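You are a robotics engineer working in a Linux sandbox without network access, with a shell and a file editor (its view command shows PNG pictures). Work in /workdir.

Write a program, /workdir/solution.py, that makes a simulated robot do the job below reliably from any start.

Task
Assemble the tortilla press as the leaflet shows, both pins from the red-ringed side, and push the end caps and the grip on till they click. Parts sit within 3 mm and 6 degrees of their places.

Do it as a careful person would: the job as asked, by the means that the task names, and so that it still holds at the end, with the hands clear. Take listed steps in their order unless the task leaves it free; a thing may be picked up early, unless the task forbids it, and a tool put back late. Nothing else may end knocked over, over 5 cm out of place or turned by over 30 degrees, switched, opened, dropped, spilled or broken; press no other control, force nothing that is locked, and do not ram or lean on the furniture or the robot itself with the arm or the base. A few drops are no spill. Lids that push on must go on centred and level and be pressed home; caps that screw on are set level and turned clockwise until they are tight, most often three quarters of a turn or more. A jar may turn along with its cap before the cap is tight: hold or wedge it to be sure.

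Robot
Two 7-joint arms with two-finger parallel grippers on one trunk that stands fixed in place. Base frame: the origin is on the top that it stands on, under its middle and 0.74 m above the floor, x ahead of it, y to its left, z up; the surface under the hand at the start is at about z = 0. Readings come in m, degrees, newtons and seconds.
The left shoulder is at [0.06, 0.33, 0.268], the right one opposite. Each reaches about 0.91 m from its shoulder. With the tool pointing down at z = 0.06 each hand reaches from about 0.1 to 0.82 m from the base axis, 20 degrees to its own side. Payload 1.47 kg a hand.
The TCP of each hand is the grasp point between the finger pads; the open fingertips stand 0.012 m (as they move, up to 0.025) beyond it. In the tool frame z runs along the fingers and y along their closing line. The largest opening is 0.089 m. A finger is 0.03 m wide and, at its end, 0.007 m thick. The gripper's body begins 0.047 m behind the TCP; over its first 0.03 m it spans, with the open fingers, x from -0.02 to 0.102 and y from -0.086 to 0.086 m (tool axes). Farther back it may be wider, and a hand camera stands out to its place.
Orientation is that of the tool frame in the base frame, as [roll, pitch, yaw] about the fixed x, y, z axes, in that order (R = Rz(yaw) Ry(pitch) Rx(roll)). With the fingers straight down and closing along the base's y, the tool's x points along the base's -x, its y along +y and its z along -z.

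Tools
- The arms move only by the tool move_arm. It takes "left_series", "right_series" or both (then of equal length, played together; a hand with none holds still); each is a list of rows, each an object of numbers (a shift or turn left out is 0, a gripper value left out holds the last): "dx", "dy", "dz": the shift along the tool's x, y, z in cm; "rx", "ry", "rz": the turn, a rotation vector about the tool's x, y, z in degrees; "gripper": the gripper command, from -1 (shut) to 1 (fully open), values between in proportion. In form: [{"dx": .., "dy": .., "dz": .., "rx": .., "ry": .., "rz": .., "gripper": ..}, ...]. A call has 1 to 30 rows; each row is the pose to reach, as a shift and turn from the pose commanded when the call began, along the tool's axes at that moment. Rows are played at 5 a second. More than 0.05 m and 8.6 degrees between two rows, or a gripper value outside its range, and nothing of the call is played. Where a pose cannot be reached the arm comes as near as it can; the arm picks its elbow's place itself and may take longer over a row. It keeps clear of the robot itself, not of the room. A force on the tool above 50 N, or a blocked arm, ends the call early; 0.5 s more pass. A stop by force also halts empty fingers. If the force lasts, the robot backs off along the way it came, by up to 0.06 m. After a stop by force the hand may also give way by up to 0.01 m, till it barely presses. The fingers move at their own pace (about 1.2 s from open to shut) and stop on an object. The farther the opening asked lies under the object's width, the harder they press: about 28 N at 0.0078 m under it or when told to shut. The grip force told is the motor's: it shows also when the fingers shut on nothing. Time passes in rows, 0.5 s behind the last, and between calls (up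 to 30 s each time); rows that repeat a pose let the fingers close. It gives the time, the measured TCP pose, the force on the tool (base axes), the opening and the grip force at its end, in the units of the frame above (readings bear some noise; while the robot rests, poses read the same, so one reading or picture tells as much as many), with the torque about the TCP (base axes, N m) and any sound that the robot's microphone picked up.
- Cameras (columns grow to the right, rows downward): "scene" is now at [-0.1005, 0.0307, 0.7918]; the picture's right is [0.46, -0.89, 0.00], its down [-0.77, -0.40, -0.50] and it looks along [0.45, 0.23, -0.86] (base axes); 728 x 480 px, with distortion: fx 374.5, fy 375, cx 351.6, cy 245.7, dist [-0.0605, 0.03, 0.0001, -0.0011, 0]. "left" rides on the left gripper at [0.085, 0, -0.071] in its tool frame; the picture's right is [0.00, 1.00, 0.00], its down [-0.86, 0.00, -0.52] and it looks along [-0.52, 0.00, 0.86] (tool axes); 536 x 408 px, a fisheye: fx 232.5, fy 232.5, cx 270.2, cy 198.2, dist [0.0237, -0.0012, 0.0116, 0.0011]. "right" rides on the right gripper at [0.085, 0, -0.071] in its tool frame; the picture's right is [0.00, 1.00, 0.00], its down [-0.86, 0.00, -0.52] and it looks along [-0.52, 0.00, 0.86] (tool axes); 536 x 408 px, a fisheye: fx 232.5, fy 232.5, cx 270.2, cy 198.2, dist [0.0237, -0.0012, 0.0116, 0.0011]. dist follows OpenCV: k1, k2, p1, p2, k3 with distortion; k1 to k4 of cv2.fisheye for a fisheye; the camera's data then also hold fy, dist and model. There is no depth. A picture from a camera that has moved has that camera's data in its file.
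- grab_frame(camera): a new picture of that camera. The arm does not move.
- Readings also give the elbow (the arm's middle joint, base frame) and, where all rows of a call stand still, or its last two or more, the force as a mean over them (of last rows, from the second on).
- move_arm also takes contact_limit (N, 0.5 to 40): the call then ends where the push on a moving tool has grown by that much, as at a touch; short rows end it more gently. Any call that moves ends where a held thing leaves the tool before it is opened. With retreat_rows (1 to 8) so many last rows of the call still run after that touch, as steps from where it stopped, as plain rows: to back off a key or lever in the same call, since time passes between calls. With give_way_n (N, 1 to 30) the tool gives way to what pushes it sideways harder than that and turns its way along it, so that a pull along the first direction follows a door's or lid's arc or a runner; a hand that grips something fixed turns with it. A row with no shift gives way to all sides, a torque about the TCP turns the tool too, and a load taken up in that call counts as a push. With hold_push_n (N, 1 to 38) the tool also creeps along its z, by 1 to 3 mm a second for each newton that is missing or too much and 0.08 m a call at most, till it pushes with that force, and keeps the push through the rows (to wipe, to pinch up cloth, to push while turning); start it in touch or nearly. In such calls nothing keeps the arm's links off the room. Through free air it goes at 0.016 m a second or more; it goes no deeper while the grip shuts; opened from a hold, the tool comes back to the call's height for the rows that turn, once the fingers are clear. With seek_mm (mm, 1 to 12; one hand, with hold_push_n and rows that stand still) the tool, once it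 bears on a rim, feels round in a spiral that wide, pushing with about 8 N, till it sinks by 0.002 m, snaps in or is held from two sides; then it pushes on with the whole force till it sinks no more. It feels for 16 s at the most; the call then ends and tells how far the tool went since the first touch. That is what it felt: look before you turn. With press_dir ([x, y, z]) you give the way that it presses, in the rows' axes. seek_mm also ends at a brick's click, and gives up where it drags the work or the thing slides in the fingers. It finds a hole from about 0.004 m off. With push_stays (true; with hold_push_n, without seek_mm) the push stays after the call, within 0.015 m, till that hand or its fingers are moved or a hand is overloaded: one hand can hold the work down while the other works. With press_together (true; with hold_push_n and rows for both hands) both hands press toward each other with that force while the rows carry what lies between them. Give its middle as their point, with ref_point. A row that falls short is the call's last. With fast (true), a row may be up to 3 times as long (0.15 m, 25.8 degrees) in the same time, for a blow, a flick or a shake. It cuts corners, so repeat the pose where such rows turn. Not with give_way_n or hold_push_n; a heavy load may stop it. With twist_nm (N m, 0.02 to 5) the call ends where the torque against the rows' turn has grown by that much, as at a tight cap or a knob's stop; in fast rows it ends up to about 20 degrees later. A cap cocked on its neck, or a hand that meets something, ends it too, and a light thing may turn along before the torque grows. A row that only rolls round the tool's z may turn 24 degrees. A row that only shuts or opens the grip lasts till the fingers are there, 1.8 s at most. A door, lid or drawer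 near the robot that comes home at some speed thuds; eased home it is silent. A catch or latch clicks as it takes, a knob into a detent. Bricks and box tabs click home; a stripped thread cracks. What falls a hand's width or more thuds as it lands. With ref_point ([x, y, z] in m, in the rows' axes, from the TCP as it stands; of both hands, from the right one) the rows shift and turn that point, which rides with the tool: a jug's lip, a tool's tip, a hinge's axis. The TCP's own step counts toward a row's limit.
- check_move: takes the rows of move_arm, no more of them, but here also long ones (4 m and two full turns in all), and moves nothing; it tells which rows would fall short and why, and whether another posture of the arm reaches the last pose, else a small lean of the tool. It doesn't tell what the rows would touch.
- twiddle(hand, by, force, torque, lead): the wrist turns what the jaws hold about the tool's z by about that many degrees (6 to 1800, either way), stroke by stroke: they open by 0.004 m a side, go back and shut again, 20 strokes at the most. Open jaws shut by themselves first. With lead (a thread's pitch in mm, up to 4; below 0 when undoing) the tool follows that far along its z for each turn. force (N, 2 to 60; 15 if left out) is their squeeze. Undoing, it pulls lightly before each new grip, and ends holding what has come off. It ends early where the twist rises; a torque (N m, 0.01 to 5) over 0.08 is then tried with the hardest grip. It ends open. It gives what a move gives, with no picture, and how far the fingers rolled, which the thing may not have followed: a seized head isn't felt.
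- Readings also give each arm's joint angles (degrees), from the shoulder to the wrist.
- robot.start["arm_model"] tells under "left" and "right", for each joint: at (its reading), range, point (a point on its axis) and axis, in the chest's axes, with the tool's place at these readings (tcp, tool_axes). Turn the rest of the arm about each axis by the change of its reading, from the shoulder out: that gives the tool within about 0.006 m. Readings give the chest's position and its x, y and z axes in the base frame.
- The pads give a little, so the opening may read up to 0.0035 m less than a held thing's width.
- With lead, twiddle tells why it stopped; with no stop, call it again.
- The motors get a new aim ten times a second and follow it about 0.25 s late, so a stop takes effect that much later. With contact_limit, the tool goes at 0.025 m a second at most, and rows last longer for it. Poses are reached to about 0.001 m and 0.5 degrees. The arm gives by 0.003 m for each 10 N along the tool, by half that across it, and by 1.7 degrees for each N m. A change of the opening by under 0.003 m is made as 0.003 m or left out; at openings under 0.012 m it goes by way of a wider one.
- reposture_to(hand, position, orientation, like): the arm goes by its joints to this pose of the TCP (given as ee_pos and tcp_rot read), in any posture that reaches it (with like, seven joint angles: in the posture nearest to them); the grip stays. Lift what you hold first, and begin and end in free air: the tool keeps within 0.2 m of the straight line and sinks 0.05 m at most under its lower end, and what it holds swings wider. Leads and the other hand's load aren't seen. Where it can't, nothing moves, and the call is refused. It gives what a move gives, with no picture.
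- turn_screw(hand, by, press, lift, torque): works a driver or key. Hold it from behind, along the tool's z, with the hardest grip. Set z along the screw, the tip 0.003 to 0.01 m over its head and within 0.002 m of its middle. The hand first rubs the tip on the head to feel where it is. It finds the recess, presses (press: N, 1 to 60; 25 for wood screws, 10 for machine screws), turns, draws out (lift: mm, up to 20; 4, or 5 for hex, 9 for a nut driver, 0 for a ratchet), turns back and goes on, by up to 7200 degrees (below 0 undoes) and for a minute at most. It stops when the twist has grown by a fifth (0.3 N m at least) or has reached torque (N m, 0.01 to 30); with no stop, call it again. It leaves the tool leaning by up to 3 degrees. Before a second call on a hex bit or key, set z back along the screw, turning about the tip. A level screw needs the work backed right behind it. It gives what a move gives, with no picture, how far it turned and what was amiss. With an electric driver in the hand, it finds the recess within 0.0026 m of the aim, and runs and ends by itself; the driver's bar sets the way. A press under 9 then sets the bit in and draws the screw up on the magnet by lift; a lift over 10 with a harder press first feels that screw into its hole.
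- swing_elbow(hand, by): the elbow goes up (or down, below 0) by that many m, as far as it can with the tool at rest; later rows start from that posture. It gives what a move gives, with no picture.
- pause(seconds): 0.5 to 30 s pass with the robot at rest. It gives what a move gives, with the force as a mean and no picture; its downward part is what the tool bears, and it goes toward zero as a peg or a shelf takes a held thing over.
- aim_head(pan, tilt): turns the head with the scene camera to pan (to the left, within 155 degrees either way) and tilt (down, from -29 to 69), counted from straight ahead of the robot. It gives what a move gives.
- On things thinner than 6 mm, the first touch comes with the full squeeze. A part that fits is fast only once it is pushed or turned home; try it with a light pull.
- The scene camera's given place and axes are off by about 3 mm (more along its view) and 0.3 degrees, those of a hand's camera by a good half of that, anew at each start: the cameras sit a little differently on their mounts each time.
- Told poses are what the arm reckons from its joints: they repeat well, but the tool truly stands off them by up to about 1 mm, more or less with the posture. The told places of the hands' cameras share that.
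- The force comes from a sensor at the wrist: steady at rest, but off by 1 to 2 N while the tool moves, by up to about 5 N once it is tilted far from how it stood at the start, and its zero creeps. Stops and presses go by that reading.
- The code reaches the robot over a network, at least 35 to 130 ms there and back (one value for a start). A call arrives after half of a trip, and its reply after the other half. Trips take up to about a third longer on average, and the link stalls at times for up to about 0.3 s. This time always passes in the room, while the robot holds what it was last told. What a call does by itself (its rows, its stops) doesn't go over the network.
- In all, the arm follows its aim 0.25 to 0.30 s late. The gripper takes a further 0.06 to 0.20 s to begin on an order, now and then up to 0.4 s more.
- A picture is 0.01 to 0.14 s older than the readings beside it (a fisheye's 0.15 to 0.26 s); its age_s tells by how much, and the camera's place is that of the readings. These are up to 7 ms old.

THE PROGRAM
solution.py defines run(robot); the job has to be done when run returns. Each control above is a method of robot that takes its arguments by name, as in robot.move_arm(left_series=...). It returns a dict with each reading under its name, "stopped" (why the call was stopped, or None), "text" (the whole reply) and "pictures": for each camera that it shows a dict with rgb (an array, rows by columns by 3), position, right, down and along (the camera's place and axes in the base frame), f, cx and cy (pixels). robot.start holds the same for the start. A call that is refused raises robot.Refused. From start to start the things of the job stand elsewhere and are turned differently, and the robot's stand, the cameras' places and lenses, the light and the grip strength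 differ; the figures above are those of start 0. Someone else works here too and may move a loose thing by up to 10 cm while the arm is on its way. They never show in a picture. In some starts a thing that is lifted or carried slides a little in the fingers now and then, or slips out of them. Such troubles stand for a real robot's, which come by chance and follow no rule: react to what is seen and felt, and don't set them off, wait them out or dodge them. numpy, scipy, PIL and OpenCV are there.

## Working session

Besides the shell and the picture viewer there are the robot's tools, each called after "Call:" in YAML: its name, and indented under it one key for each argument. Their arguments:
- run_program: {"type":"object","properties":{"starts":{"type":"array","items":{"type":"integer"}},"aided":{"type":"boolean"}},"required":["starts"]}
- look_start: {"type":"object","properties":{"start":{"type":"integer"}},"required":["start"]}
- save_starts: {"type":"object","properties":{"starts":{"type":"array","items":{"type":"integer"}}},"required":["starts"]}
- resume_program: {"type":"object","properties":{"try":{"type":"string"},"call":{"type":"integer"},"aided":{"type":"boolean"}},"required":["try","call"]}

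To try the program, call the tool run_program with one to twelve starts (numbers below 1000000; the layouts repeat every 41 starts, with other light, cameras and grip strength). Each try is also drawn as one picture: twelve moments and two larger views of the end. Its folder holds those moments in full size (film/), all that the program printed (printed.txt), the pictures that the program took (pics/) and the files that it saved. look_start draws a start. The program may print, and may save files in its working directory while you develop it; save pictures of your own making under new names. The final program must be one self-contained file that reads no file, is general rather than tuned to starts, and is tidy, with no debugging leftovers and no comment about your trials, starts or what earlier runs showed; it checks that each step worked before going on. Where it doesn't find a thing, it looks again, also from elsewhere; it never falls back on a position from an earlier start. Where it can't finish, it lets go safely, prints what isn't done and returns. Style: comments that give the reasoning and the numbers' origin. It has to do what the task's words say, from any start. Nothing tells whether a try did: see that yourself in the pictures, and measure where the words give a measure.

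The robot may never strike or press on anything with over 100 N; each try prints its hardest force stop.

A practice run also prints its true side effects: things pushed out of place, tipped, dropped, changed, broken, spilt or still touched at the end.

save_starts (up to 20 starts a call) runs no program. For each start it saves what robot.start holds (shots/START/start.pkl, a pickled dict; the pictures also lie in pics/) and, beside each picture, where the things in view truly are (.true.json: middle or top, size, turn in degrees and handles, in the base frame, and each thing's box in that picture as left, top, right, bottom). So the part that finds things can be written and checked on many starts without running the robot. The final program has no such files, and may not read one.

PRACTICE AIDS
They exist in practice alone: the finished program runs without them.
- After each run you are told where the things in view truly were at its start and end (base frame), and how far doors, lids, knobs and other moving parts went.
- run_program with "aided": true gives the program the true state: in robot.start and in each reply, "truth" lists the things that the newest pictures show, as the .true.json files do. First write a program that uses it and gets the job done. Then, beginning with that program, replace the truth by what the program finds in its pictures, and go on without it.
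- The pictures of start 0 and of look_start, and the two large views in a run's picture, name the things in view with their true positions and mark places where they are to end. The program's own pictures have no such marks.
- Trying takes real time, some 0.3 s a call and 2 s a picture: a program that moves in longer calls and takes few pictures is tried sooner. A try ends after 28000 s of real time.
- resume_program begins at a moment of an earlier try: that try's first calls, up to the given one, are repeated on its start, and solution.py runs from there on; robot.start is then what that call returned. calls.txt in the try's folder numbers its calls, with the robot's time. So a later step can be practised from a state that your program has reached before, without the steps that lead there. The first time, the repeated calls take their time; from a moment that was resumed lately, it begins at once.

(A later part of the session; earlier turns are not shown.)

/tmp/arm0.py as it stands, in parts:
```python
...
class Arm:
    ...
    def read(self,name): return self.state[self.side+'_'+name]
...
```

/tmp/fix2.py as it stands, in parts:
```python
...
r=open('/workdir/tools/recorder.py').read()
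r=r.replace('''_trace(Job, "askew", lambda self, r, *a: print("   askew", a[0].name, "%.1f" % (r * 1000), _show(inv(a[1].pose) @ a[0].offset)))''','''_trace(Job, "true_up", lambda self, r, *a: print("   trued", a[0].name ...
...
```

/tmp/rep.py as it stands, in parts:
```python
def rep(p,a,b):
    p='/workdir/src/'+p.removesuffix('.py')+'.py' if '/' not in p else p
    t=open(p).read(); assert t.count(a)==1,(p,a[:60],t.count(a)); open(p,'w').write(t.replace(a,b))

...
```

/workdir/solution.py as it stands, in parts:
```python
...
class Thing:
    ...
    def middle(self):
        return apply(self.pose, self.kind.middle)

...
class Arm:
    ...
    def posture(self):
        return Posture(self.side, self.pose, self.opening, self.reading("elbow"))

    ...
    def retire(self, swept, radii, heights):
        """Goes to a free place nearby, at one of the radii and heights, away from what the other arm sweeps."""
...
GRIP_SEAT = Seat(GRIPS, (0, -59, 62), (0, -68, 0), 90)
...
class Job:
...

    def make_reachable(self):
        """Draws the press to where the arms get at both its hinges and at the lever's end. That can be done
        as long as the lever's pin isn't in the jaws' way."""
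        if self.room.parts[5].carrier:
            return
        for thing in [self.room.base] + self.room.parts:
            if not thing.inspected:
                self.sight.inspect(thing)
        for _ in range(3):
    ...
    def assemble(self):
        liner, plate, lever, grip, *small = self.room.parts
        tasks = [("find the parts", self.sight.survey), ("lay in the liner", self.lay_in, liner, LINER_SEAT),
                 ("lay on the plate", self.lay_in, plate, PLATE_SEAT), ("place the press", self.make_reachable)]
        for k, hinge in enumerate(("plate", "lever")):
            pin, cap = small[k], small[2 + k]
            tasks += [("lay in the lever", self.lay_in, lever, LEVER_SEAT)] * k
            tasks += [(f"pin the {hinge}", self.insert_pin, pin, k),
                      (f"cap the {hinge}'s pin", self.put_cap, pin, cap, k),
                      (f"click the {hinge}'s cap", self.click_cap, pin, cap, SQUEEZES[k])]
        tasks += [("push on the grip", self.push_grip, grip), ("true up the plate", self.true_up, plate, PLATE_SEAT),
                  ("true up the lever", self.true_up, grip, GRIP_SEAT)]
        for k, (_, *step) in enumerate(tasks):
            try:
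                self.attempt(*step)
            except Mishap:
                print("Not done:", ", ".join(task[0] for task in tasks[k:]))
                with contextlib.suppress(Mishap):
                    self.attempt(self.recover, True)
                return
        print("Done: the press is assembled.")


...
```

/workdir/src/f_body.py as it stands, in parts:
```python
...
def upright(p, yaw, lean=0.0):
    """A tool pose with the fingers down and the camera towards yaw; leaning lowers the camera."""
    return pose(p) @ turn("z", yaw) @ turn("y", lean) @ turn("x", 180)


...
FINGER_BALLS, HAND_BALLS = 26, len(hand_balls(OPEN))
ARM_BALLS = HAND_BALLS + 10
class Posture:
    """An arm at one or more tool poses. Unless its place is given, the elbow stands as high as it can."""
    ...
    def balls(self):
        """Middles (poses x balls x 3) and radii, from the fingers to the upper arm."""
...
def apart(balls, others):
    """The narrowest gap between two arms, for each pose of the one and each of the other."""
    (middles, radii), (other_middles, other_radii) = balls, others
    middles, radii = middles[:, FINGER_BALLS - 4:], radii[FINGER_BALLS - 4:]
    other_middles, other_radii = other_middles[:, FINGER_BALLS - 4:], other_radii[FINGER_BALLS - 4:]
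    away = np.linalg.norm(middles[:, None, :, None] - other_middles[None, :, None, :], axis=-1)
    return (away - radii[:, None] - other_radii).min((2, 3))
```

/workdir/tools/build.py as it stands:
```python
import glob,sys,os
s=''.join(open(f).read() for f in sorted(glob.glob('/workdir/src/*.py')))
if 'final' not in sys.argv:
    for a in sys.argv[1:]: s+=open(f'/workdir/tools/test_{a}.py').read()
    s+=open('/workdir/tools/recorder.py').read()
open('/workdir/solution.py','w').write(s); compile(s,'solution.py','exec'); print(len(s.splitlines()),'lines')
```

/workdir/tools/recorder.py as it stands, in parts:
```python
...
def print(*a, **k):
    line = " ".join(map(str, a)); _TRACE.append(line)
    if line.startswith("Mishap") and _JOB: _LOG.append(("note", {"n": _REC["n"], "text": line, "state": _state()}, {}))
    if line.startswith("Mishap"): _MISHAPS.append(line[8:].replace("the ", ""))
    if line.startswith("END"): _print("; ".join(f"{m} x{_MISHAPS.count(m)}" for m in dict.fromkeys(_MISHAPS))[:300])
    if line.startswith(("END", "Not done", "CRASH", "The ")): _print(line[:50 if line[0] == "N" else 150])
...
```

View /workdir/runs/044_start360/film.png

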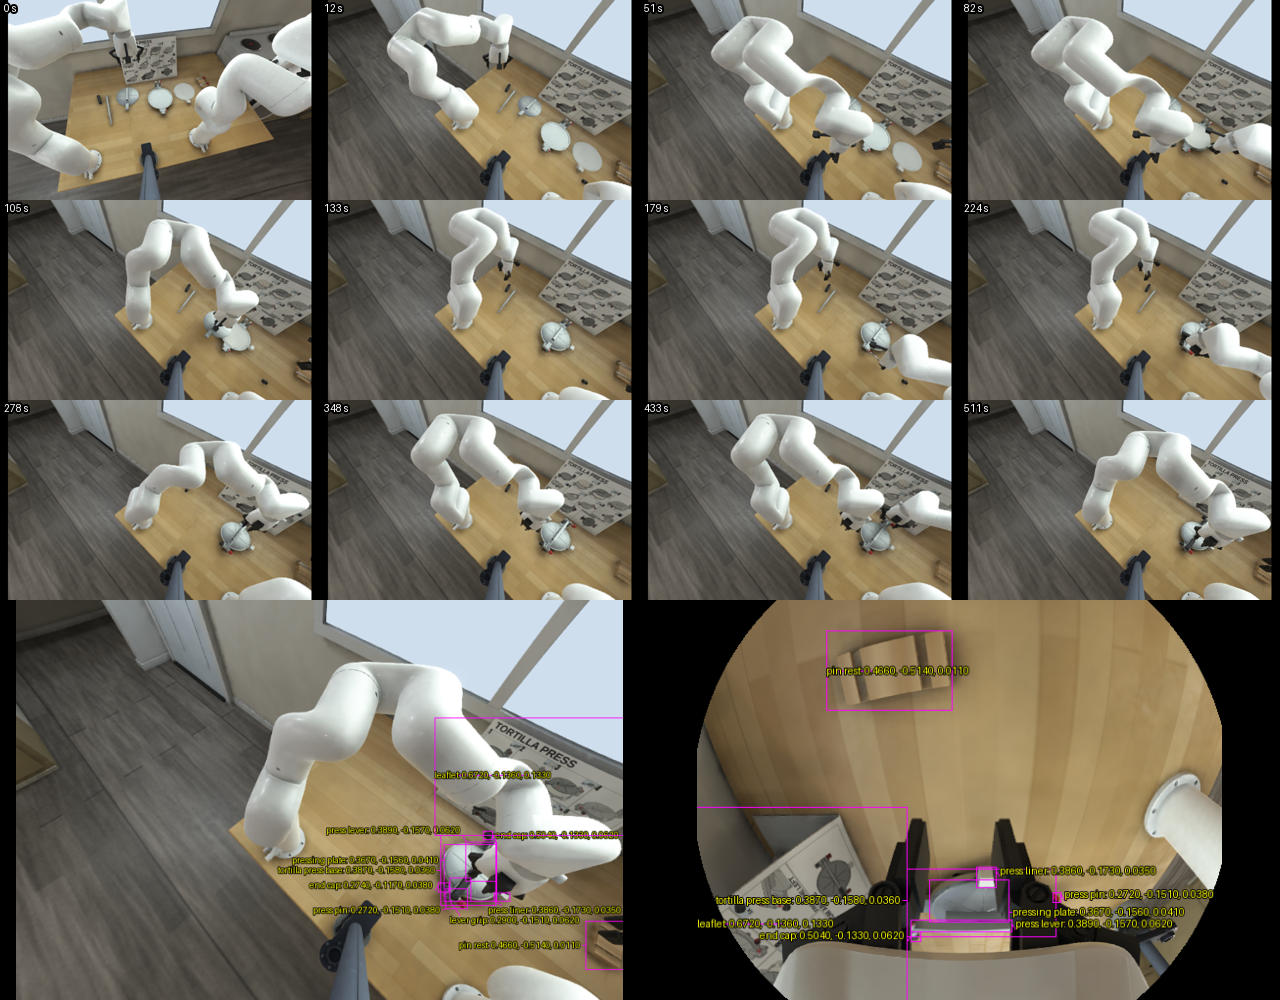

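```bash
cd /workdir && cat src/h_arm.py
```

```text
# ----------------------------------------------------------------------------
# Moving the arms
# ----------------------------------------------------------------------------

class Link:
    """The robot's calls and its latest readings."""

    def __init__(self, robot):
        self.robot, self.readings, self.heard = robot, dict(robot.start), ""

    def call(self, name, **arguments):
        try:
            reply = getattr(self.robot, name)(**arguments)
        except self.robot.Refused as refusal:
            raise Mishap(f"{name} was refused: {refusal}") from None
        self.readings.update(reply)
        self.heard += reply.get("heard") or ""
        return reply


class Arm:
    """One arm. Rows count from the commanded pose, which is carried along in `pose`: readings are
    noisier than the arm's moves, so they only take over where a move didn't end as asked."""

    BLOCKED = 1e4       # the cost of a way on which something would be touched

    def __init__(self, link, room, side):
        self.link, self.room, self.side = link, room, side
        # The other arm; what this one holds; where its last slide began; where it last met something unforeseen.
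        self.other = self.load = self.way_out = self.met = None
        self.gripping = False
        self.pose = self.measured

    def reading(self, name):
        return self.link.readings[f"{self.side}_{name}"]

    @property
    def measured(self):
        return pose(self.reading("ee_pos"), Rotation.from_euler("xyz", self.reading("tcp_rot"), True).as_matrix())

    @property
    def opening(self):
        return self.reading("opening")

    @property
    def push(self):
        return float(np.linalg.norm(self.reading("wrist_force")))

    @property
    def posture(self):
        return Posture(self.side, self.pose, self.opening, self.reading("elbow"))

    @property
    def elbow_room(self):
        return self.room.elbow_room(self.posture)[0]

    @property
    def wound(self):
        """Whether the arm should be unwound, which only an empty one can be."""
        return abs(self.reading("joint angles")[2]) > 100 and not self.gripping

    def rows(self, poses, opening=None):
        rows = []
        for D in inv(self.pose) @ np.array(poses):
            values = np.r_[100 * D[:3, 3], np.degrees(rotvec(D))].tolist()
            rows.append(dict(zip(("dx", "dy", "dz", "rx", "ry", "rz"), values)))
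            if opening is not None:
                rows[-1]["gripper"] = float(np.clip(2 * opening / OPEN - 1, -1, 1))
        return {f"{self.side}_series": rows}

    def follow(self, poses, opening=None, **options):
        """Plays the poses and tells whether the tool got to the last one."""
        for k in range(0, len(poses), 30):
            batch = poses[k:k + 30]
            reply = self.link.call("move_arm", **self.rows(batch, opening), **options)
            # Under load the arm gives by up to 0.6 mm and 0.1 degrees for each newton.
            distance, angle = gap(self.measured, batch[-1])
            arrived = not reply["stopped"] and distance < 0.006 + 0.6 * MM * self.push and angle < 3 + 0.1 * self.push
            way, self.pose = [self.pose, *batch], batch[-1] if arrived else self.measured
            if self.load and self.opening < self.load.kind.width - 5 * MM:
                self.lose(way)
            if not arrived:
                if not reply["stopped"]:
                    self.room.missed[self.side].append(poses[-1])
                return False
        return True

    def lose(self, way):
        """The hand stops only when the empty jaws have shut, some 6 mm a row. The load fell that much earlier."""
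        part, self.load, self.gripping = self.load, None, False
        row = np.argmin([gap(T, self.pose)[0] for T in way]) - round(part.kind.width / 0.006)
        T = way[max(row, 0)] @ part.offset
        part.put(part.kind.lying(*apply(T, part.kind.middle)[:2], yaw_of(T)))
        part.inspected = False
        raise Mishap(f"the {part.name} slipped out of the fingers")

    def line(self, goal, step=0.02, **options):
        """Straight to the goal. Its repeat lets the arm, which lags, come to rest before a picture."""
        return self.follow(steps(self.pose, goal, step) + [goal], **options)

    def descend(self, goal, force):
        """Level to above the goal, then down to it, unless something is in the way."""
        above = moved(goal, max(self.pose[2, 3] - goal[2, 3] - 0.005, 0) * UP)
        poses = steps(self.pose, above, 0.005) + steps(above, goal, 0.005) + [goal]
        if self.follow(poses, contact_limit=force) or gap(self.pose, goal)[0] < 0.0025:
            return True
        self.met = self.pose[:3, 3]
        return False

    def lift(self, height):
        return self.line(moved(self.pose, height * UP))

    def caught(self):
        """Whether the load is held down: a light pull upward meets resistance within 7 mm."""
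        start = self.pose
        free = self.line(moved(start, 0.007 * UP), 0.001, contact_limit=3.5)
        self.line(start, 0.002)
        return not free

    def draw_back(self):
        """Back to where a slide began. Tells whether the load came along freely."""
        start, self.way_out = self.way_out, None
        return start is None or self.line(start, 0.004, contact_limit=10)

    def ease(self):
        """Gives way to what the hand pushes against, so that the arm doesn't spring when it lets go."""
        for _ in range(3):
            if self.push > 3:
                self.line(moved(self.pose, 0.5 * MM * np.array(self.reading("wrist_force"))), 0.004)

    def grip(self):
        self.follow([self.pose], 0)
        self.follow([self.pose])
        self.gripping = True
        return self.opening

    def release(self, opening):
        if self.load:
            self.load.put(self.load.pose)
        self.load, self.gripping, self.way_out = None, False, None
        self.follow([self.pose], opening)

    def polar(self, T, roll):
        """Radius, bearing and height from the arm's foot, and twist, lean and tilt. Moving evenly in these
        goes round the foot and winds the last joint the way that it can."""
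        tilt, lean, yaw = Rotation.from_matrix((T @ turn("x", 180))[:3, :3]).as_euler("xyz", True)
        out = T[:2, 3] - SHOULDER[self.side][:2]
        return np.array([np.hypot(*out), heading(out), T[2, 3], roll + wrap(yaw - heading(out) - roll), lean, tilt])

    def unpolar(self, radius, bearing, z, twist, lean=0, tilt=0):
        return flat(*SHOULDER[self.side][:2], bearing, z) @ upright((radius, 0, 0), twist, lean) @ turn("x", tilt)

    def detours(self, a, b):
        """Stations (as in `polar`) from a to b, by way of several heights and radii."""
        for rise, radius in itertools.product((None, 0, 0.04, 0.09, 0.15, 0.22), (None, 0.32, 0.45)):
            ups = [a.copy(), b.copy()]
            for up in ups:
                up[2] = up[2] if rise is None else max(a[2], b[2]) + rise
                if radius:
                    up[0], up[4] = radius, up[4] if self.load else 0
            yield np.array([a, *ups, b])

    def way(self, stations):
        """The tool's poses through the stations, at every half row."""
        way = [self.pose]
        for p, q in zip(stations, stations[1:]):
            d = q - p
            length = np.linalg.norm((d[0], np.radians(d[1]) * max(p[0], q[0]), d[2]))
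            count = 2 * int(np.ceil(max(length / 0.035, np.linalg.norm((d[1] + d[3], d[4], d[5])) / 7.5)))
            way += [self.unpolar(*(p + d * (k + 1) / count)) for k in range(count)]
        return way

    def route(self, goal, openings, avoid):
        """A short way to the goal that keeps its distance. If none of the plain detours is good,
        the best of them is bent about at random, and each bend that helps is kept."""
        a = self.polar(self.pose, self.reading("joint angles")[6] * (1 if self.side == "left" else -1))
        b = self.polar(goal, Posture(self.side, goal).roll[0])
        if abs(a[3] + wrap(b[3] - a[3])) < 188:
            b[3] = a[3] + wrap(b[3] - a[3])
        best, chosen, chance = np.inf, None, np.random.default_rng(len(self.room.missed[self.side]))

        def bends():
            for tried in range(500):
                if best < 50 + tried / 3:
                    return
                stations = np.vstack([a, np.linspace(*chosen[1:3], 5), b]) if len(chosen) == 4 else chosen.copy()
                hump = np.exp(-((np.arange(5) - chance.uniform(0, 4)) / chance.uniform(0.5, 2)) ** 2)
                stations[1:-1] += hump[:, None] * chance.normal(0, (0.04, 8, 0.04, 20, 0 if self.load else 8, 0))
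                yield stations

        for stations in itertools.chain(self.detours(a, b), bends()):
            way = self.way(stations)
            if len(way) / 2 < best:
                cost = len(way) / 2 + self.risk(way, openings, avoid)
                if cost < best:
                    best, chosen = cost, stations
        if best >= self.BLOCKED:
            self.room.missed[self.side].append(goal)
            raise Mishap(f"the {self.side} arm has no free way")
        return self.way(chosen)[2::2] + [goal]

    def risk(self, way, openings, avoid):
        """A way should keep 25 mm off everything and 10 mm inside the reach, except near its ends.
        What it lacks of that is counted in rows."""
        postures = [Posture(self.side, way, opening) for opening in openings]
        free = np.min([self.room.clearance(posture, (), self.load, self.other.load) for posture in postures], 0)
        if avoid:
            free = np.minimum(free, apart(postures[-1].balls(), self.other.posture.balls())[:, 0] - 0.02)
        risk, blocked, grown = 0, False, 0.005 * np.arange(len(way))
        for margin, wanted in ((free, 0.025), (postures[0].slack(), 0.01)):
            eased = np.minimum(margin[0] + grown, margin[-1] + grown[::-1])
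            blocked |= (margin < np.minimum(eased - 0.012, 0.002)).any()
            lacking = np.maximum(np.minimum(eased, wanted) - margin, 0)
            risk += 2500 * lacking.max() + 50 * lacking.sum()
        return risk + blocked * self.BLOCKED

    def go(self, goal, opening=None, then=()):
        """Through free air to the goal. The other arm steps aside, also for the poses to come.
        If this one winds itself up on the way, it is unwound and sets out anew, twice at most."""
        for last in (False, False, True):
            with contextlib.suppress(Mishap):
                self.unwind()
            # The fingers move on the way: open, they reach wider, and half shut, they reach lower.
            least, most = sorted((self.opening, opening or self.opening))
            poses = self.route(goal, np.linspace(least, most, 1 + round((most - least) / 0.025)), self.other.gripping)
            swept = Posture(self.side, poses[::2] + [goal] + list(then), most).balls()
            if not self.other.gripping and apart(swept, self.other.posture.balls()).min() < 0.05:
                self.other.retire(swept, (0.26, 0.36), (0.16, 0.28))
            if self.travel(poses, opening, halt_if_wound=not (last or self.wound)):
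                return

    def travel(self, poses, opening=None, halt_if_wound=False):
        """Turning swings the elbow out by up to 35 mm a row, where the planning doesn't expect it. So a way is
        gone in legs of eight rows at most, and fewer near the wall, and the elbow is raised again after each."""
        while len(poses):
            had = self.elbow_room
            leg = np.array_split(poses, np.ceil(len(poses) / int(np.clip(1 + had / 0.035, 1, 8))))[0]
            arrived, poses = self.follow(leg, opening), poses[len(leg):]
            # In free air the sensor shows up to 5 N of error, and the plate's 5 N of weight.
            touched = self.link.readings["stopped"] or self.push > (13 if self.load else 8)
            natural = Posture(self.side, self.pose)
            astray = natural.elbow[0] - self.reading("elbow")
            if np.linalg.norm(astray) > (0.06 if self.elbow_room < 0.04 else 0.1) and abs(natural.roll[0]) < 160:
                self.link.call("swing_elbow", hand=self.side, by=float(abs(astray[2]) + 0.01))
            if touched:
                self.met = self.pose[:3, 3]
                raise Mishap(f"the {self.side} hand met something on its way")
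            if len(poses) and self.elbow_room < min(had, 0):
                self.room.missed[self.side].append(poses[-1])
                raise Mishap(f"the {self.side} elbow came too near the wall")
            if len(poses) and halt_if_wound and self.wound:
                return False
        if not arrived:
            raise Mishap(f"the {self.side} hand didn't get where it should")
        return True

    def retire(self, swept, radii, heights):
        """Goes to a free place nearby, at one of the radii and heights, away from what the other arm sweeps."""
        twist, outward = np.clip(self.posture.roll[0], -90, 90), np.sign(SHOULDER[self.side][1])
        # Farther inward than 60 degrees, the hand would be shut in behind the camera's pole.
        places = np.array([self.unpolar(radius, outward * bearing, z, twist)
                           for radius in radii for bearing in range(-60, 136, 15) for z in heights])
        free = apart(Posture(self.side, places, self.opening).balls(), swept).min(1)
        cost = (self.room.strain(self.side, places, self.opening) + 10 * ramp(free, 0.1)
                + np.linalg.norm(places[:, :3, 3] - self.pose[:3, 3], axis=1))
        for k in np.argsort(cost)[:min(12, np.isfinite(cost).sum())]:
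            with contextlib.suppress(Mishap):
                return self.travel(self.route(places[k], [self.opening], True))
        raise Mishap(f"the {self.side} arm can't make way")

    def unwind(self):
        """While the upper arm stands upright, joints 1 and 3 may turn against each other, and end up half
        a turn off, near their ends. There (389 mm out, 160 mm up) they can be turned back with the hand still."""
        if self.wound:
            self.retire(self.other.posture.balls(), [0.389], [0.16])
            self.link.call("swing_elbow", hand=self.side, by=0.2)
            first, _, third, *others = self.reading("joint angles")
            self.link.call("reposture_to", hand=self.side, position=self.reading("ee_pos"),
                           orientation=self.reading("tcp_rot"), like=[wrap(first + third), 0, 0, *others])
            self.pose = self.measured
```

```bash
cd /workdir && cat src/g_room.py; head -c 2500 runs/044_start349/calls.txt
```

```text
# ----------------------------------------------------------------------------
# The things, how they are gripped, and the room that they leave for the arms
# ----------------------------------------------------------------------------

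class Mishap(Exception):
    """A step went wrong in a way that another attempt may put right."""


def grasps(point, yaws, leans, depth, width):
    """Tool poses in a part's frame (mm), with the camera towards each of the yaws.

    The 30 mm wide pads reach `depth` below the point and, at the height of the part's flank,
    15 mm ahead of it, however they lean. That keeps them off the table and off the ears."""
    result = []
    for yaw, lean in itertools.product(yaws, leans):
        leaning, angle, rise = upright((0, 0, 0), 0, lean), np.radians(abs(lean)), depth + 4.5
        corner = apply(leaning, (np.copysign(15, lean), 0, fingertip(width * MM) / MM))
        ahead = rise * np.tan(angle) if lean >= 0 else min(rise / np.tan(angle), 30 * np.cos(angle))
        tcp = np.array([15 - ahead, 0, -depth]) - corner
        result.append(pose(np.array(point) * MM) @ turn("z", yaw) @ pose(tcp * MM) @ leaning)
    return result


class Kind:
    """A sort of part. `stances` are the ways it lies, first that on the bare table; `level` is the height
    of its outline and `width` what the jaws read on it. With the `fitting` grasps the camera sees the end
    that has to go in; the `other` ones only serve to lay it somewhere handier, and the `spare` ones
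    to take it off the press."""

    def __init__(self, name, shape, colour=NOT_WOOD, stances=(np.eye(4),), level=0, width=0,
                 fitting=(), other=(), spare=()):
        self.name, self.shape, self.colour, self.stances = name, shape, colour, stances
        self.level, self.width = level * MM, width * MM
        self.fitting, self.grasps, self.spare = list(fitting), [*fitting, *other], list(spare)
        self.opening = self.width + 14 * MM
        # The middle of what shows in its colour, about which it is turned in a search.
        shown = np.vstack([s.corners for s in shape.solids if colour != RED or s.tone == "red"])
        self.middle = (shown.min(0) + shown.max(0)) / 2 * (1, 1, 0)
        self.size = np.ptp(shown, axis=0)[:2].min()

    def lying(self, x, y, yaw, stance=0):
        T = self.stances[stance]
        return flat(x, y, yaw) @ moved(T, -apply(T, self.middle) * (1, 1, 0))

    def turned(self, T, degrees):
        """T turned round on the spot."""
        spot = pose(apply(T, self.middle))
        return spot @ turn("z", degrees) @ inv(spot) @ T


FORWARD, LEANS = (0, 12, 24, 35), (0, 12, -12, 24, -24, 35, -35)
BASES = Kind("base", BASE, level=24)
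LINERS = Kind("liner", LINER, NOT_WOOD, [shift()], 3, 26, grasps((102, 0, 13), [180], LEANS, 8, 26),
              grasps((102, 0, 13), [0], LEANS, 8, 26))
# The plate weighs 5 N, so it is gripped over its centre of mass, 8 mm towards the lug.
PLATES = Kind("plate", PLATE, NOT_WOOD, [shift()], 4, 15.9, grasps((0, -8, 15), [-90, 90], LEANS, 8, 16))
LEVERS = Kind("lever", LEVER, NOT_WOOD, [shift(z=0.008)], 10, 12,
              grasps((0, -80, 0), [90], (0, 12, -12, 24, 35), 5, 12),
              [G for y in (-80, -130) for G in grasps((0, y, 0), [90, -90], FORWARD, 5, 12)],
              [G for y in (-105, -55, -155, -30) for G in grasps((0, y, 0), [90, -90], (0, 12), 5, 12)])
# A pin lies level on its rest; on the table its tip sinks.
PINS = Kind("pin", PIN, RED, [shift(z=0.01) @ turn("y", -6.6), shift(z=0.0195)], 16, 19.3,
            grasps((17.5, 0, 0), [180], LEANS, 13, 20) + grasps((17.5, 0, 0), [180], FORWARD, 7.5, 20),
            grasps((9, 0, 0), [0], FORWARD, 7.5, 20))
# A cap lies with its mouth a little lowered.
CAPS = Kind("cap", CAP, BLACK, [shift(z=0.0097) @ turn("y", 3)], 10, 20.2,
            grasps((-17.5, 0, 0), [0], FORWARD, 6.5, 21), grasps((-9, 0, 0), [0, 90, 180, -90], FORWARD, 7, 21))
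GRIPS = Kind("grip", GRIP, BLACK, [shift(z=0.011)], 11, 22, grasps((-50, 0, 0), [0], (0, 12, -12, 24), 8, 21),
             grasps((-37, 0, 0), [0, 180], FORWARD, 8, 21))
LARGE = (LINERS, PLATES, LEVERS)
# The leaflet is only seen from afar, to some 5 mm, so the arms take it for larger.
LEAFLETS = Kind("leaflet", leaflet_shape(8))
# The wooden rest under the pins, from the middle between their heads.
RESTS = Kind("pin rest", Shape([box((-53, -3), (-50, 50), (0, 22), "wood")], (), 10))


class Thing:
    """Something on the table, or riding on a carrier: a hand, or the base."""

    def __init__(self, kind, T=None):
        self.kind, self.name, self.shape = kind, kind.name, kind.shape
        self.carrier, self.offset = None, T
        # Whether it was seen from close by; whether it is on its way to its seat; where it was taken from.
        self.inspected, self.bound, self.home = False, False, None

    @property
    def pose(self):
        return self.offset if self.carrier is None else self.carrier.pose @ self.offset

    @property
    def middle(self):
        return apply(self.pose, self.kind.middle)

    def put(self, T, carrier=None):
        self.carrier, self.offset = carrier, T if carrier is None else inv(carrier.pose) @ T


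def ramp(value, enough):
    """0 where there is enough, rising to 1 where there is nothing."""
    return np.clip(1 - value / enough, 0, None) ** 2


class Room:
    BESIDE = 0.22       # what stands beside the table (a stove) may be this high

    def __init__(self):
        self.table, self.missed = None, {side: [] for side in SHOULDER}
        self.leaflet, self.rest, self.base = Thing(LEAFLETS), Thing(RESTS), Thing(BASES)
        self.parts = [Thing(kind) for kind in (LINERS, PLATES, LEVERS, GRIPS, PINS, PINS, CAPS, CAPS)]

    @property
    def things(self):
        return [t for t in [self.leaflet, self.rest, self.base] + self.parts if t.offset is not None]

    @property
    def press(self):
        return [self.base] + [part for part in self.parts if part.carrier is self.base]

    @property
    def riders(self):
        return [(part.shape, part.offset) for part in self.press[1:]]

    @property
    def standing(self):
        return [t for t in self.things if t.carrier in (None, self.base)]

    @contextlib.contextmanager
    def supposing(self):
        """Things that are moved in thought within this go back afterwards."""
        states = [(thing, thing.carrier, thing.offset) for thing in self.things]
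        try:
            yield
        finally:
            for thing, carrier, offset in states:
                thing.carrier, thing.offset = carrier, offset

    @contextlib.contextmanager
    def without(self, thing):
        """Within this, a thing whose place is in doubt hides nothing."""
        state, thing.carrier, thing.offset = (thing.carrier, thing.offset), None, None
        try:
            yield
        finally:
            thing.carrier, thing.offset = state

    def distance(self, points, but=()):
        """How far points on the table are from its edge, the robot's feet and the things on it."""
        fixed = [(COLUMN, shift(*shoulder[:2])) for shoulder in SHOULDER.values()] + [(POLE, np.eye(4))]
        fixed += [(t.shape, t.pose) for t in self.standing if t not in but]
        return np.min([self.table.inside(points)] + [s.distance(apply(inv(T), points), 0.06) for s, T in fixed], 0)

    def settled(self, part, T):
        """How a large part that is let down flat at T comes to rest: with its middle as low as the table
        and the press allow. The lever is too narrow to tell how it rolls."""
        pivot, heights = T @ pose(part.kind.middle), np.arange(75) * MM
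        points = apply(T, part.shape.hull)
        probes = points[:, None] * (1, 1, 0) + heights[:, None] * UP
        filled = np.any([t.shape.distance(apply(inv(t.pose), probes), MM) <= 0 for t in self.press if t is not part], 0)
        # Each point rises by the middle's rise and by the two slopes times its arms.
        arms = np.c_[np.ones(len(points)), apply(inv(pivot), points)[:, :2]]
        roll = 0 if part.kind is LEVERS else 0.5
        rise, along_x, along_y = optimize.linprog((1, 0, 0), -arms, points[:, 2] - (filled * heights).max(1),
                                                  bounds=((0, None), (-roll, roll), (-0.5, 0.5))).x
        return pivot @ pose(rise * UP, from_rotvec((along_y, -along_x, 0))) @ pose(-part.kind.middle)

    def clearance(self, posture, touching=(), load=None, aloft=None):
        """Per pose, the narrowest gap round the arm and its load. Fingers may come close to the table
        and to the `touching` things. `aloft` is what the other hand holds."""
        middles, radii = posture.balls()
        if load is not None:
            hull = apply(load.offset, load.shape.hull) @ posture.poses[:, :3, :3].transpose(0, 2, 1)
            middles = np.concatenate([hull + posture.poses[:, None, :3, 3], middles], 1)
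            radii = np.r_[np.zeros(hull.shape[1]), radii]
        tips = len(radii) - ARM_BALLS + FINGER_BALLS
        hand = len(radii) - ARM_BALLS + HAND_BALLS
        gaps = middles[..., 2] - radii
        gaps[:, :tips][gaps[:, :tips] > 1.5 * MM] = np.inf
        beside = np.maximum(self.table.inside(middles[:, :hand]), middles[:, :hand, 2] - self.BESIDE)
        gaps[:, :hand] = np.minimum(gaps[:, :hand], beside - radii[:hand])
        gaps = np.minimum(gaps, self.table.from_wall(middles) - radii)
        # The robot keeps an arm 130 mm from the middle of the other's shoulder.
        for shoulder in SHOULDER.values():
            if shoulder is not posture.shoulder:
                gaps = np.minimum(gaps, np.linalg.norm(middles - shoulder, axis=-1) - radii - 0.127)
        solids = [(COLUMN, shift(*s[:2]), slice(hand if s is posture.shoulder else None)) for s in SHOULDER.values()]
        solids += [(POLE, np.eye(4), slice(None))]
        solids += [(t.shape, t.pose, slice(tips if t in touching else 0, None)) for t in self.standing + [aloft] if t]
        for shape, T, balls in solids:
            away = shape.distance(apply(inv(T), middles[:, balls]), radii[balls] + 0.03) - radii[balls]
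            gaps[:, balls] = np.minimum(gaps[:, balls], away)
        return np.minimum(gaps.min(1), self.elbow_room(posture))

    def elbow_room(self, posture):
        """No sensor stops the elbow, and it strays from its planned place. So it keeps 40 mm more off the wall."""
        return self.table.from_wall(posture.elbow) - ELBOW_RADIUS - 0.04

    def strain(self, side, poses, opening, touching=()):
        """Per pose, how awkward it is: 0 if easy, about 1 at some limit, infinite beyond it."""
        shape, poses = np.shape(poses)[:-2], np.reshape(poses, (-1, 4, 4))
        posture = Posture(side, poses, opening)
        slack, cost = posture.slack(), np.full(len(poses), np.inf)
        able = slack > 0
        if able.any():
            free = self.clearance(Posture(side, poses[able], opening), touching) - 3 * MM
            cost[able] = np.where(free > 0, ramp(free, 0.014), np.inf)
        # Where the arm has failed to get once, it is sent again only for want of another way.
        for T in self.missed[side]:
            cost += 4 * ((np.linalg.norm(poses[:, :3, 3] - T[:3, 3], axis=1) < 0.03)
                         & (np.sum(poses[:, :3, :3] * T[:3, :3], (1, 2)) > 1 + 2 * np.cos(np.radians(10))))
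        # The last joint ends at 175 degrees; beyond it the elbow has to swing out.
        return (cost + ramp(slack, 0.03) + ramp(180 - np.abs(posture.roll), 25)).reshape(shape)
1 0.1 s grab_frame
2 0.3 s grab_frame
3 1.8 s aim_head
4 1.9 s grab_frame
5 3.6 s aim_head
6 3.7 s grab_frame
7 5.4 s aim_head
8 5.4 s grab_frame
9 9.6 s move_arm
10 11.0 s move_arm
11 12.4 s move_arm
12 14.0 s move_arm
13 15.6 s move_arm
14 17.7 s move_arm
15 19.7 s move_arm
16 19.8 s grab_frame
17 22.4 s move_arm
18 23.9 s swing_elbow
19 25.8 s move_arm
20 27.4 s move_arm
21 28.3 s swing_elbow
22 32.0 s reposture_to
23 33.7 s move_arm
24 35.5 s move_arm
25 35.6 s grab_frame
26 38.1 s move_arm
27 40.3 s move_arm
28 42.3 s move_arm
29 42.4 s grab_frame
30 44.6 s move_arm
31 45.7 s swing_elbow
32 47.5 s move_arm
33 48.8 s swing_elbow
34 48.9 s grab_frame
35 50.8 s move_arm
36 52.0 s move_arm
37 53.0 s move_arm
38 55.2 s move_arm
39 57.5 s move_arm
40 59.9 s move_arm
41 61.3 s swing_elbow
42 63.3 s move_arm
43 63.5 s grab_frame
44 80.9 s move_arm
45 82.8 s move_arm
46 82.9 s grab_frame
47 88.4 s move_arm
48 90.4 s move_arm
49 92.3 s move_arm
50 92.4 s grab_frame
51 95.8 s move_arm
52 97.2 s move_arm
53 98.0 s move_arm
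54 99.4 s move_arm
55 101.5 s move_arm
56 103.3 s move_arm
57 105.2 s move_arm
58 105.3 s grab_frame
59 108.8 s move_arm
60 108.8 s grab_frame
61 110.4 s move_arm
62 112.5 s move_arm
63 113.7 s move_arm
64 115.2 s move_arm
65 115.3 s grab_frame
66 117.2 s move_arm
67 118.4 s move_arm
68 118.5 s grab_frame
69 120.9 s move_arm
70 121.0 s grab_frame
71 123.4 s move_arm
72 123.5 s grab_frame
73 126.7 s move_arm
74 128.1 s move_arm
75 129.0 s move_arm
76 130.4 s move_arm
77 132.4 s move_arm
78 134.0 s move_arm
79 135.9 s move_arm
80 137.3 s move_arm
81 138.8 s move_arm
82 138.9 s grab_frame
83 141.5 s move_arm
84 141.6 s grab_frame
85 143.2 s move_arm
86 146.0 s move_arm
87 148.1 s move_arm
88 149.5 s move_arm
89 149.6 s grab_frame
90 153.0 s move_arm
91 154.9 s move_arm
92 157.5 s move_arm
93 159.7 s move_arm
94 161.8 s move_arm
95 163.8 s move_arm
96 163.9 s grab_frame
97 166.9 s move_arm
98 168.8 s move_arm
99 168.9 s grab_frame
100 171.0 s move_arm
101 173.0 s move_arm
102 175.1 s move_arm
103 177.1 s move_arm
104 177.2 s grab_frame
105 179.6 s move_arm
106 181.6 s move_arm
107 183.6 s move_arm
108 183.7 s grab_frame
109 186.3 s move_arm
110 188.4 s move_arm
111 190.5 s move_arm
112 192.5 s move_arm
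113 194.5 s move_arm
114 194.6 s grab_frame
115 197.5 s move_arm
116 197.6 s grab_frame
117 201.1 s move_arm
118 202.9 s move_arm
119 203.0 s grab_frame
120 205.3 s move_arm
121 206.9 s move_arm
122 207.0 s grab_frame
123 208.9 s move_arm
124 210.4 s
```

```bash
cd /workdir && grep -n "def apart" -A10 src/f_body.py; grep -n "def balls" -A26 src/f_body.py; cat tools/rep.py; cat tools/recorder.py | head -70; grep -n "PRESS\|^BASE" src/c_parts.py
```

```text
111:def apart(balls, others):
112-    """The narrowest gap between two arms, for each pose of the one and each of the other."""
113-    (middles, radii), (other_middles, other_radii) = balls, others
114-    middles, radii = middles[:, FINGER_BALLS - 4:], radii[FINGER_BALLS - 4:]
115-    other_middles, other_radii = other_middles[:, FINGER_BALLS - 4:], other_radii[FINGER_BALLS - 4:]
116-    away = np.linalg.norm(middles[:, None, :, None] - other_middles[None, :, None, :], axis=-1)
117-    return (away - radii[:, None] - other_radii).min((2, 3))
101:    def balls(self):
102-        """Middles (poses x balls x 3) and radii, from the fingers to the upper arm."""
103-        hand = hand_balls(self.opening)
104-        middles = hand[:, :3] @ self.poses[:, :3, :3].transpose(0, 2, 1) + self.poses[:, None, :3, 3]
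105-        links = [self.wrist - back * self.tube for back in (0, 0.07, 0.14, 0.21, 0.28)]
106-        links += [self.shoulder + share * (self.elbow - self.shoulder) for share in (1, 0.75, 0.5, 0.25, 0)]
107-        radii = [0.06, 0.06, 0.055, 0.055, 0.065, ELBOW_RADIUS, 0.07, 0.07, 0.085, 0.10]
108-        return np.concatenate([middles, np.stack(links, 1)], 1), np.r_[hand[:, 3], radii]
109-
110-
111-def apart(balls, others):
112-    """The narrowest gap between two arms, for each pose of the one and each of the other."""
113-    (middles, radii), (other_middles, other_radii) = balls, others
114-    middles, radii = middles[:, FINGER_BALLS - 4:], radii[FINGER_BALLS - 4:]
115-    other_middles, other_radii = other_middles[:, FINGER_BALLS - 4:], other_radii[FINGER_BALLS - 4:]
116-    away = np.linalg.norm(middles[:, None, :, None] - other_middles[None, :, None, :], axis=-1)
117-    return (away - radii[:, None] - other_radii).min((2, 3))

def rep(p,a,b):
    p='/workdir/src/'+p.removesuffix('.py')+'.py' if '/' not in p else p
    t=open(p).read(); assert t.count(a)==1,(p,a[:60],t.count(a)); open(p,'w').write(t.replace(a,b))

def between(p,a,b,new):
    p='/workdir/src/'+p.removesuffix('.py')+'.py' if '/' not in p else p
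    t=open(p).read(); assert t.count(a)==1,(p,a,t.count(a)); i=t.index(a); j=t.index(b,i) if b else len(t); open(p,'w').write(t[:i]+new+t[j:])


# ---- development only ----
import pickle as _pickle, time as _time, traceback as _tb
_TRACE, _MISHAPS, _print = [], [], print
def print(*a, **k):
    line = " ".join(map(str, a)); _TRACE.append(line)
    if line.startswith("Mishap") and _JOB: _LOG.append(("note", {"n": _REC["n"], "text": line, "state": _state()}, {}))
    if line.startswith("Mishap"): _MISHAPS.append(line[8:].replace("the ", ""))
    if line.startswith("END"): _print("; ".join(f"{m} x{_MISHAPS.count(m)}" for m in dict.fromkeys(_MISHAPS))[:300])
    if line.startswith(("END", "Not done", "CRASH", "The ")): _print(line[:50 if line[0] == "N" else 150])
_LOG, _REC = [], {"truth": None, "n": 0, "t": 0}


_JOB = []
def _state():
    job = _JOB[0]; room = job.room
    return {"things": [(t.name, None if t.offset is None else t.pose, t.carrier and getattr(t.carrier, "side", "base"), t.inspected) for t in [room.leaflet, room.rest, room.base] + room.parts],
            "table": room.table and (room.table.frame, room.table.half), "arms": {s: (a.pose, a.gripping) for s, a in job.arms.items()}, "mounts": dict(job.sight.mounts)}
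_job_init = Job.__init__
def _job(self, robot):
    _job_init(self, robot); _JOB[:] = [self]
Job.__init__ = _job


class _Recorder:
    def __init__(self, robot):
        self._robot, self.start, self.Refused = robot, robot.start, robot.Refused
        _LOG.append(("start", {}, robot.start))

    def __getattr__(self, name):
        def call(**kw):
            try:
                reply = getattr(self._robot, name)(**kw)
            except self.Refused as e:
                _LOG.append((name, kw, {"refused": str(e)})); print("   REFUSED", name, e)
                raise
            _LOG.append((name, kw, reply)); _REC["n"] += 1
            _REC["t"] = reply.get("time_s", _REC["t"])
            odd = {k: str(v)[:150] for k, v in reply.items() if v and ("reach" in k or "short" in k or k in ("stopped", "heard"))}
            if name == "move_arm":
                side = "left" if "left_series" in kw else "right"
                if odd or "contact_limit" in kw:
                    print(f"   #{_REC['n']} t={_REC['t']} {side[0]} lim={kw.get('contact_limit')} F={reply[side+'_wrist_force']} w={reply[side+'_opening']}", " ".join("TOUCH" if "as was asked" in v else "LEFT" if "left the tool" in v else f"{k}={v}" for k, v in odd.items()))
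            elif name == "swing_elbow": print("   swing", kw, reply[kw["hand"] + "_joint angles"])
            return reply
        return call


def _show(T):
    return "(%.1f %.1f %.1f | %.1f %.1f %.1f)" % (*(T[:3, 3] * 1000), *Rotation.from_matrix(T[:3, :3]).as_euler("xyz", True))


def _trace(cls, name, after=None):
    inner = getattr(cls, name)
    def outer(self, *a, **k):
        label = " ".join(x.name if isinstance(x, Thing) else x.side if isinstance(x, Arm) else "" for x in a).strip()
        if after is None: print(f"#{_REC['n']} t={_REC['t']} {name} {label}")
        r = inner(self, *a, **k)
        if after is not None: after(self, r, *a)
        return r
    setattr(cls, name, outer)


_fits = []
_fit_init = Fit.__init__
def _fit(self, *a, **k):
    _fit_init(self, *a, **k); _fits.append(self); del _fits[4:-1]
Fit.__init__ = _fit
_track = Sight.track
32:BASE = base_shape()
```

```bash
cd /workdir && python3 - <<'E'
exec(open('/workdir/tools/rep.py').read())
rep('f_body','''    """The narrowest gap between two arms, for each pose of the one and each of the other."""
    (middles, radii), (other_middles, other_radii) = balls, others
    middles, radii = middles[:, FINGER_BALLS - 4:], radii[FINGER_BALLS - 4:]
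    other_middles, other_radii = other_middles[:, FINGER_BALLS - 4:], other_radii[FINGER_BALLS - 4:]
''','''    """The narrowest gap between two sets of balls, for each pose of the one and each of the other.
    Of an arm, the small balls at the fingertips are left out."""
    kept = slice(FINGER_BALLS - 4 - ARM_BALLS, None)
    (middles, radii), (other_middles, other_radii) = ((m[:, kept], r[kept]) for m, r in (balls, others))
''')
rep('h_arm','''    def retire(self, swept, radii, heights):
        """Goes to a free place nearby, at one of the radii and heights, away from what the other arm sweeps."""''',
'''    def retire(self, shunned, radii=(0.26, 0.36), heights=(0.16, 0.28)):
        """Goes to a free place nearby, at one of the radii and heights, some 0.1 m from the shunned balls."""''')
rep('h_arm','self.opening).balls(), swept).min(1)','self.opening).balls(), shunned).min(1)')
rep('h_arm','self.other.retire(swept, (0.26, 0.36), (0.16, 0.28))','self.other.retire(swept)')
rep('k_job','''    def make_reachable(self):''','''    def stand_clear(self):
        """Takes the hands away from the press, which is taken for a ball of 0.15 m about the base's middle."""
        press = self.room.base.middle[None, None], np.array([0.15])
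        for arm in self.arms.values():
            if apart(arm.posture.balls(), press).min() < 0.05:
                arm.retire(press)

    def make_reachable(self):''')
rep('k_job','''                  ("true up the lever", self.true_up, grip, GRIP_SEAT)]''','''                  ("true up the lever", self.true_up, grip, GRIP_SEAT), ("take the hands clear", self.stand_clear)]''')
E
grep -n "FINGER_BALLS\|ARM_BALLS" src/f_body.py; grep -n "def hand_balls" -A22 src/f_body.py; grep -n "retire(" src/*.py; python3 tools/build.py final; awk 'length>120{print FILENAME": "FNR}' solution.py
python3 - <<'E'
import sys,importlib.util,numpy as np
def load(p,n):
    s=importlib.util.spec_from_file_location(n,p); m=importlib.util.module_from_spec(s); s.loader.exec_module(m); return m
a,b=load('/workdir/solution.py','a'),load('/workdir/exp/final_v2.py','b')
for m in (a,b):
    L=m.Posture('left',np.array([m.upright((.4,y,.15),0,0) for y in (0,.1,.3)]),.05).balls(); R=m.Posture('right',m.upright((.4,-.2,.15),0,0),.05).balls()
    print(m.apart(L,R).ravel(), L[0].shape)
print(a.apart(L,(np.array([.4,0,0])[None,None],np.array([.15]))).ravel())
E
```

```text
65:FINGER_BALLS, HAND_BALLS = 26, len(hand_balls(OPEN))
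66:ARM_BALLS = HAND_BALLS + 10
114:    kept = slice(FINGER_BALLS - 4 - ARM_BALLS, None)
38:def hand_balls(opening):
39-    """Balls (x, y, z, radius) that fill the hand, in the tool frame. The fingers' come first."""
40-    h, t = opening / 2 / MM, fingertip(opening) / MM
41-    half = [(x, h + 4, t - back, 4.5) for x in (-11, 0, 11) for back in (4, 13, 24)]
42-    half += [(x, h + 9, t - 23, 8) for x in (-6, 6)]
43-    half += [(x, h + 11, t - 44, 15) for x in (-7, 7)]
44-    half += [(0, 0.75 * h + 22, 0.75 * t - 55, 22), (0, h / 2 + 35, t / 2 - 66, 27)]
45-    half += [(0, 15, -84, 42), (0, 12, -115, 45)]
46-    balls = [(x, s * y, z, r) for x, y, z, r in half for s in (1, -1)]
47-    balls += [(82, 0, -72, 28), (62, 0, -105, 28), (45, 0, -135, 28), (0, 0, -155, 50), (0, 0, -200, 50),
48-              (0, 0, -247, 52)]
49-    return np.array(balls) * MM
50-
51-
52-def hand_outline(opening):
53-    """Convex pieces (points in the tool frame) of what a hand's camera sees of its own hand."""
54-    h, t = opening / 2 / MM, fingertip(opening) / MM
55-    pad = [(x, h + y, t - back) for x in (-15, 15) for y in (0, 8) for back in (0, 36)]
56-    back = [(x, h + y, t - back) for x in (-12, 12) for y in (4, 15) for back in (17, 40)]
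57-    knuckle = [(x, h + y, t - back) for x in (-16, 16) for y, back in ((4, 36), (8, 31), (20, 33), (4, 50))]
58-    link = knuckle + [(x, y, -62) for x in (-16, 16) for y in (h / 2 + 4, 44 + h / 2)]
59-    pieces = [np.array(piece) * (1, s, 1) for piece in (pad, back, link) for s in (1, -1)]
60-    pieces += [np.array([(x, y, z) for x, z in ((20, -47), (60, -90)) for y in (k, k + 20)])
src/h_arm.py:230:                self.other.retire(swept)
src/h_arm.py:259:    def retire(self, shunned, radii=(0.26, 0.36), heights=(0.16, 0.28)):
src/h_arm.py:277:            self.retire(self.other.posture.balls(), [0.389], [0.16])
src/k_job.py:362:                arm.retire(press)
2275 lines
[0.051 0.151 0.351] (3, 50, 3)
[0.051 0.151 0.351] (3, 50, 3)
[0.01025885 0.01807283 0.14804459]
```

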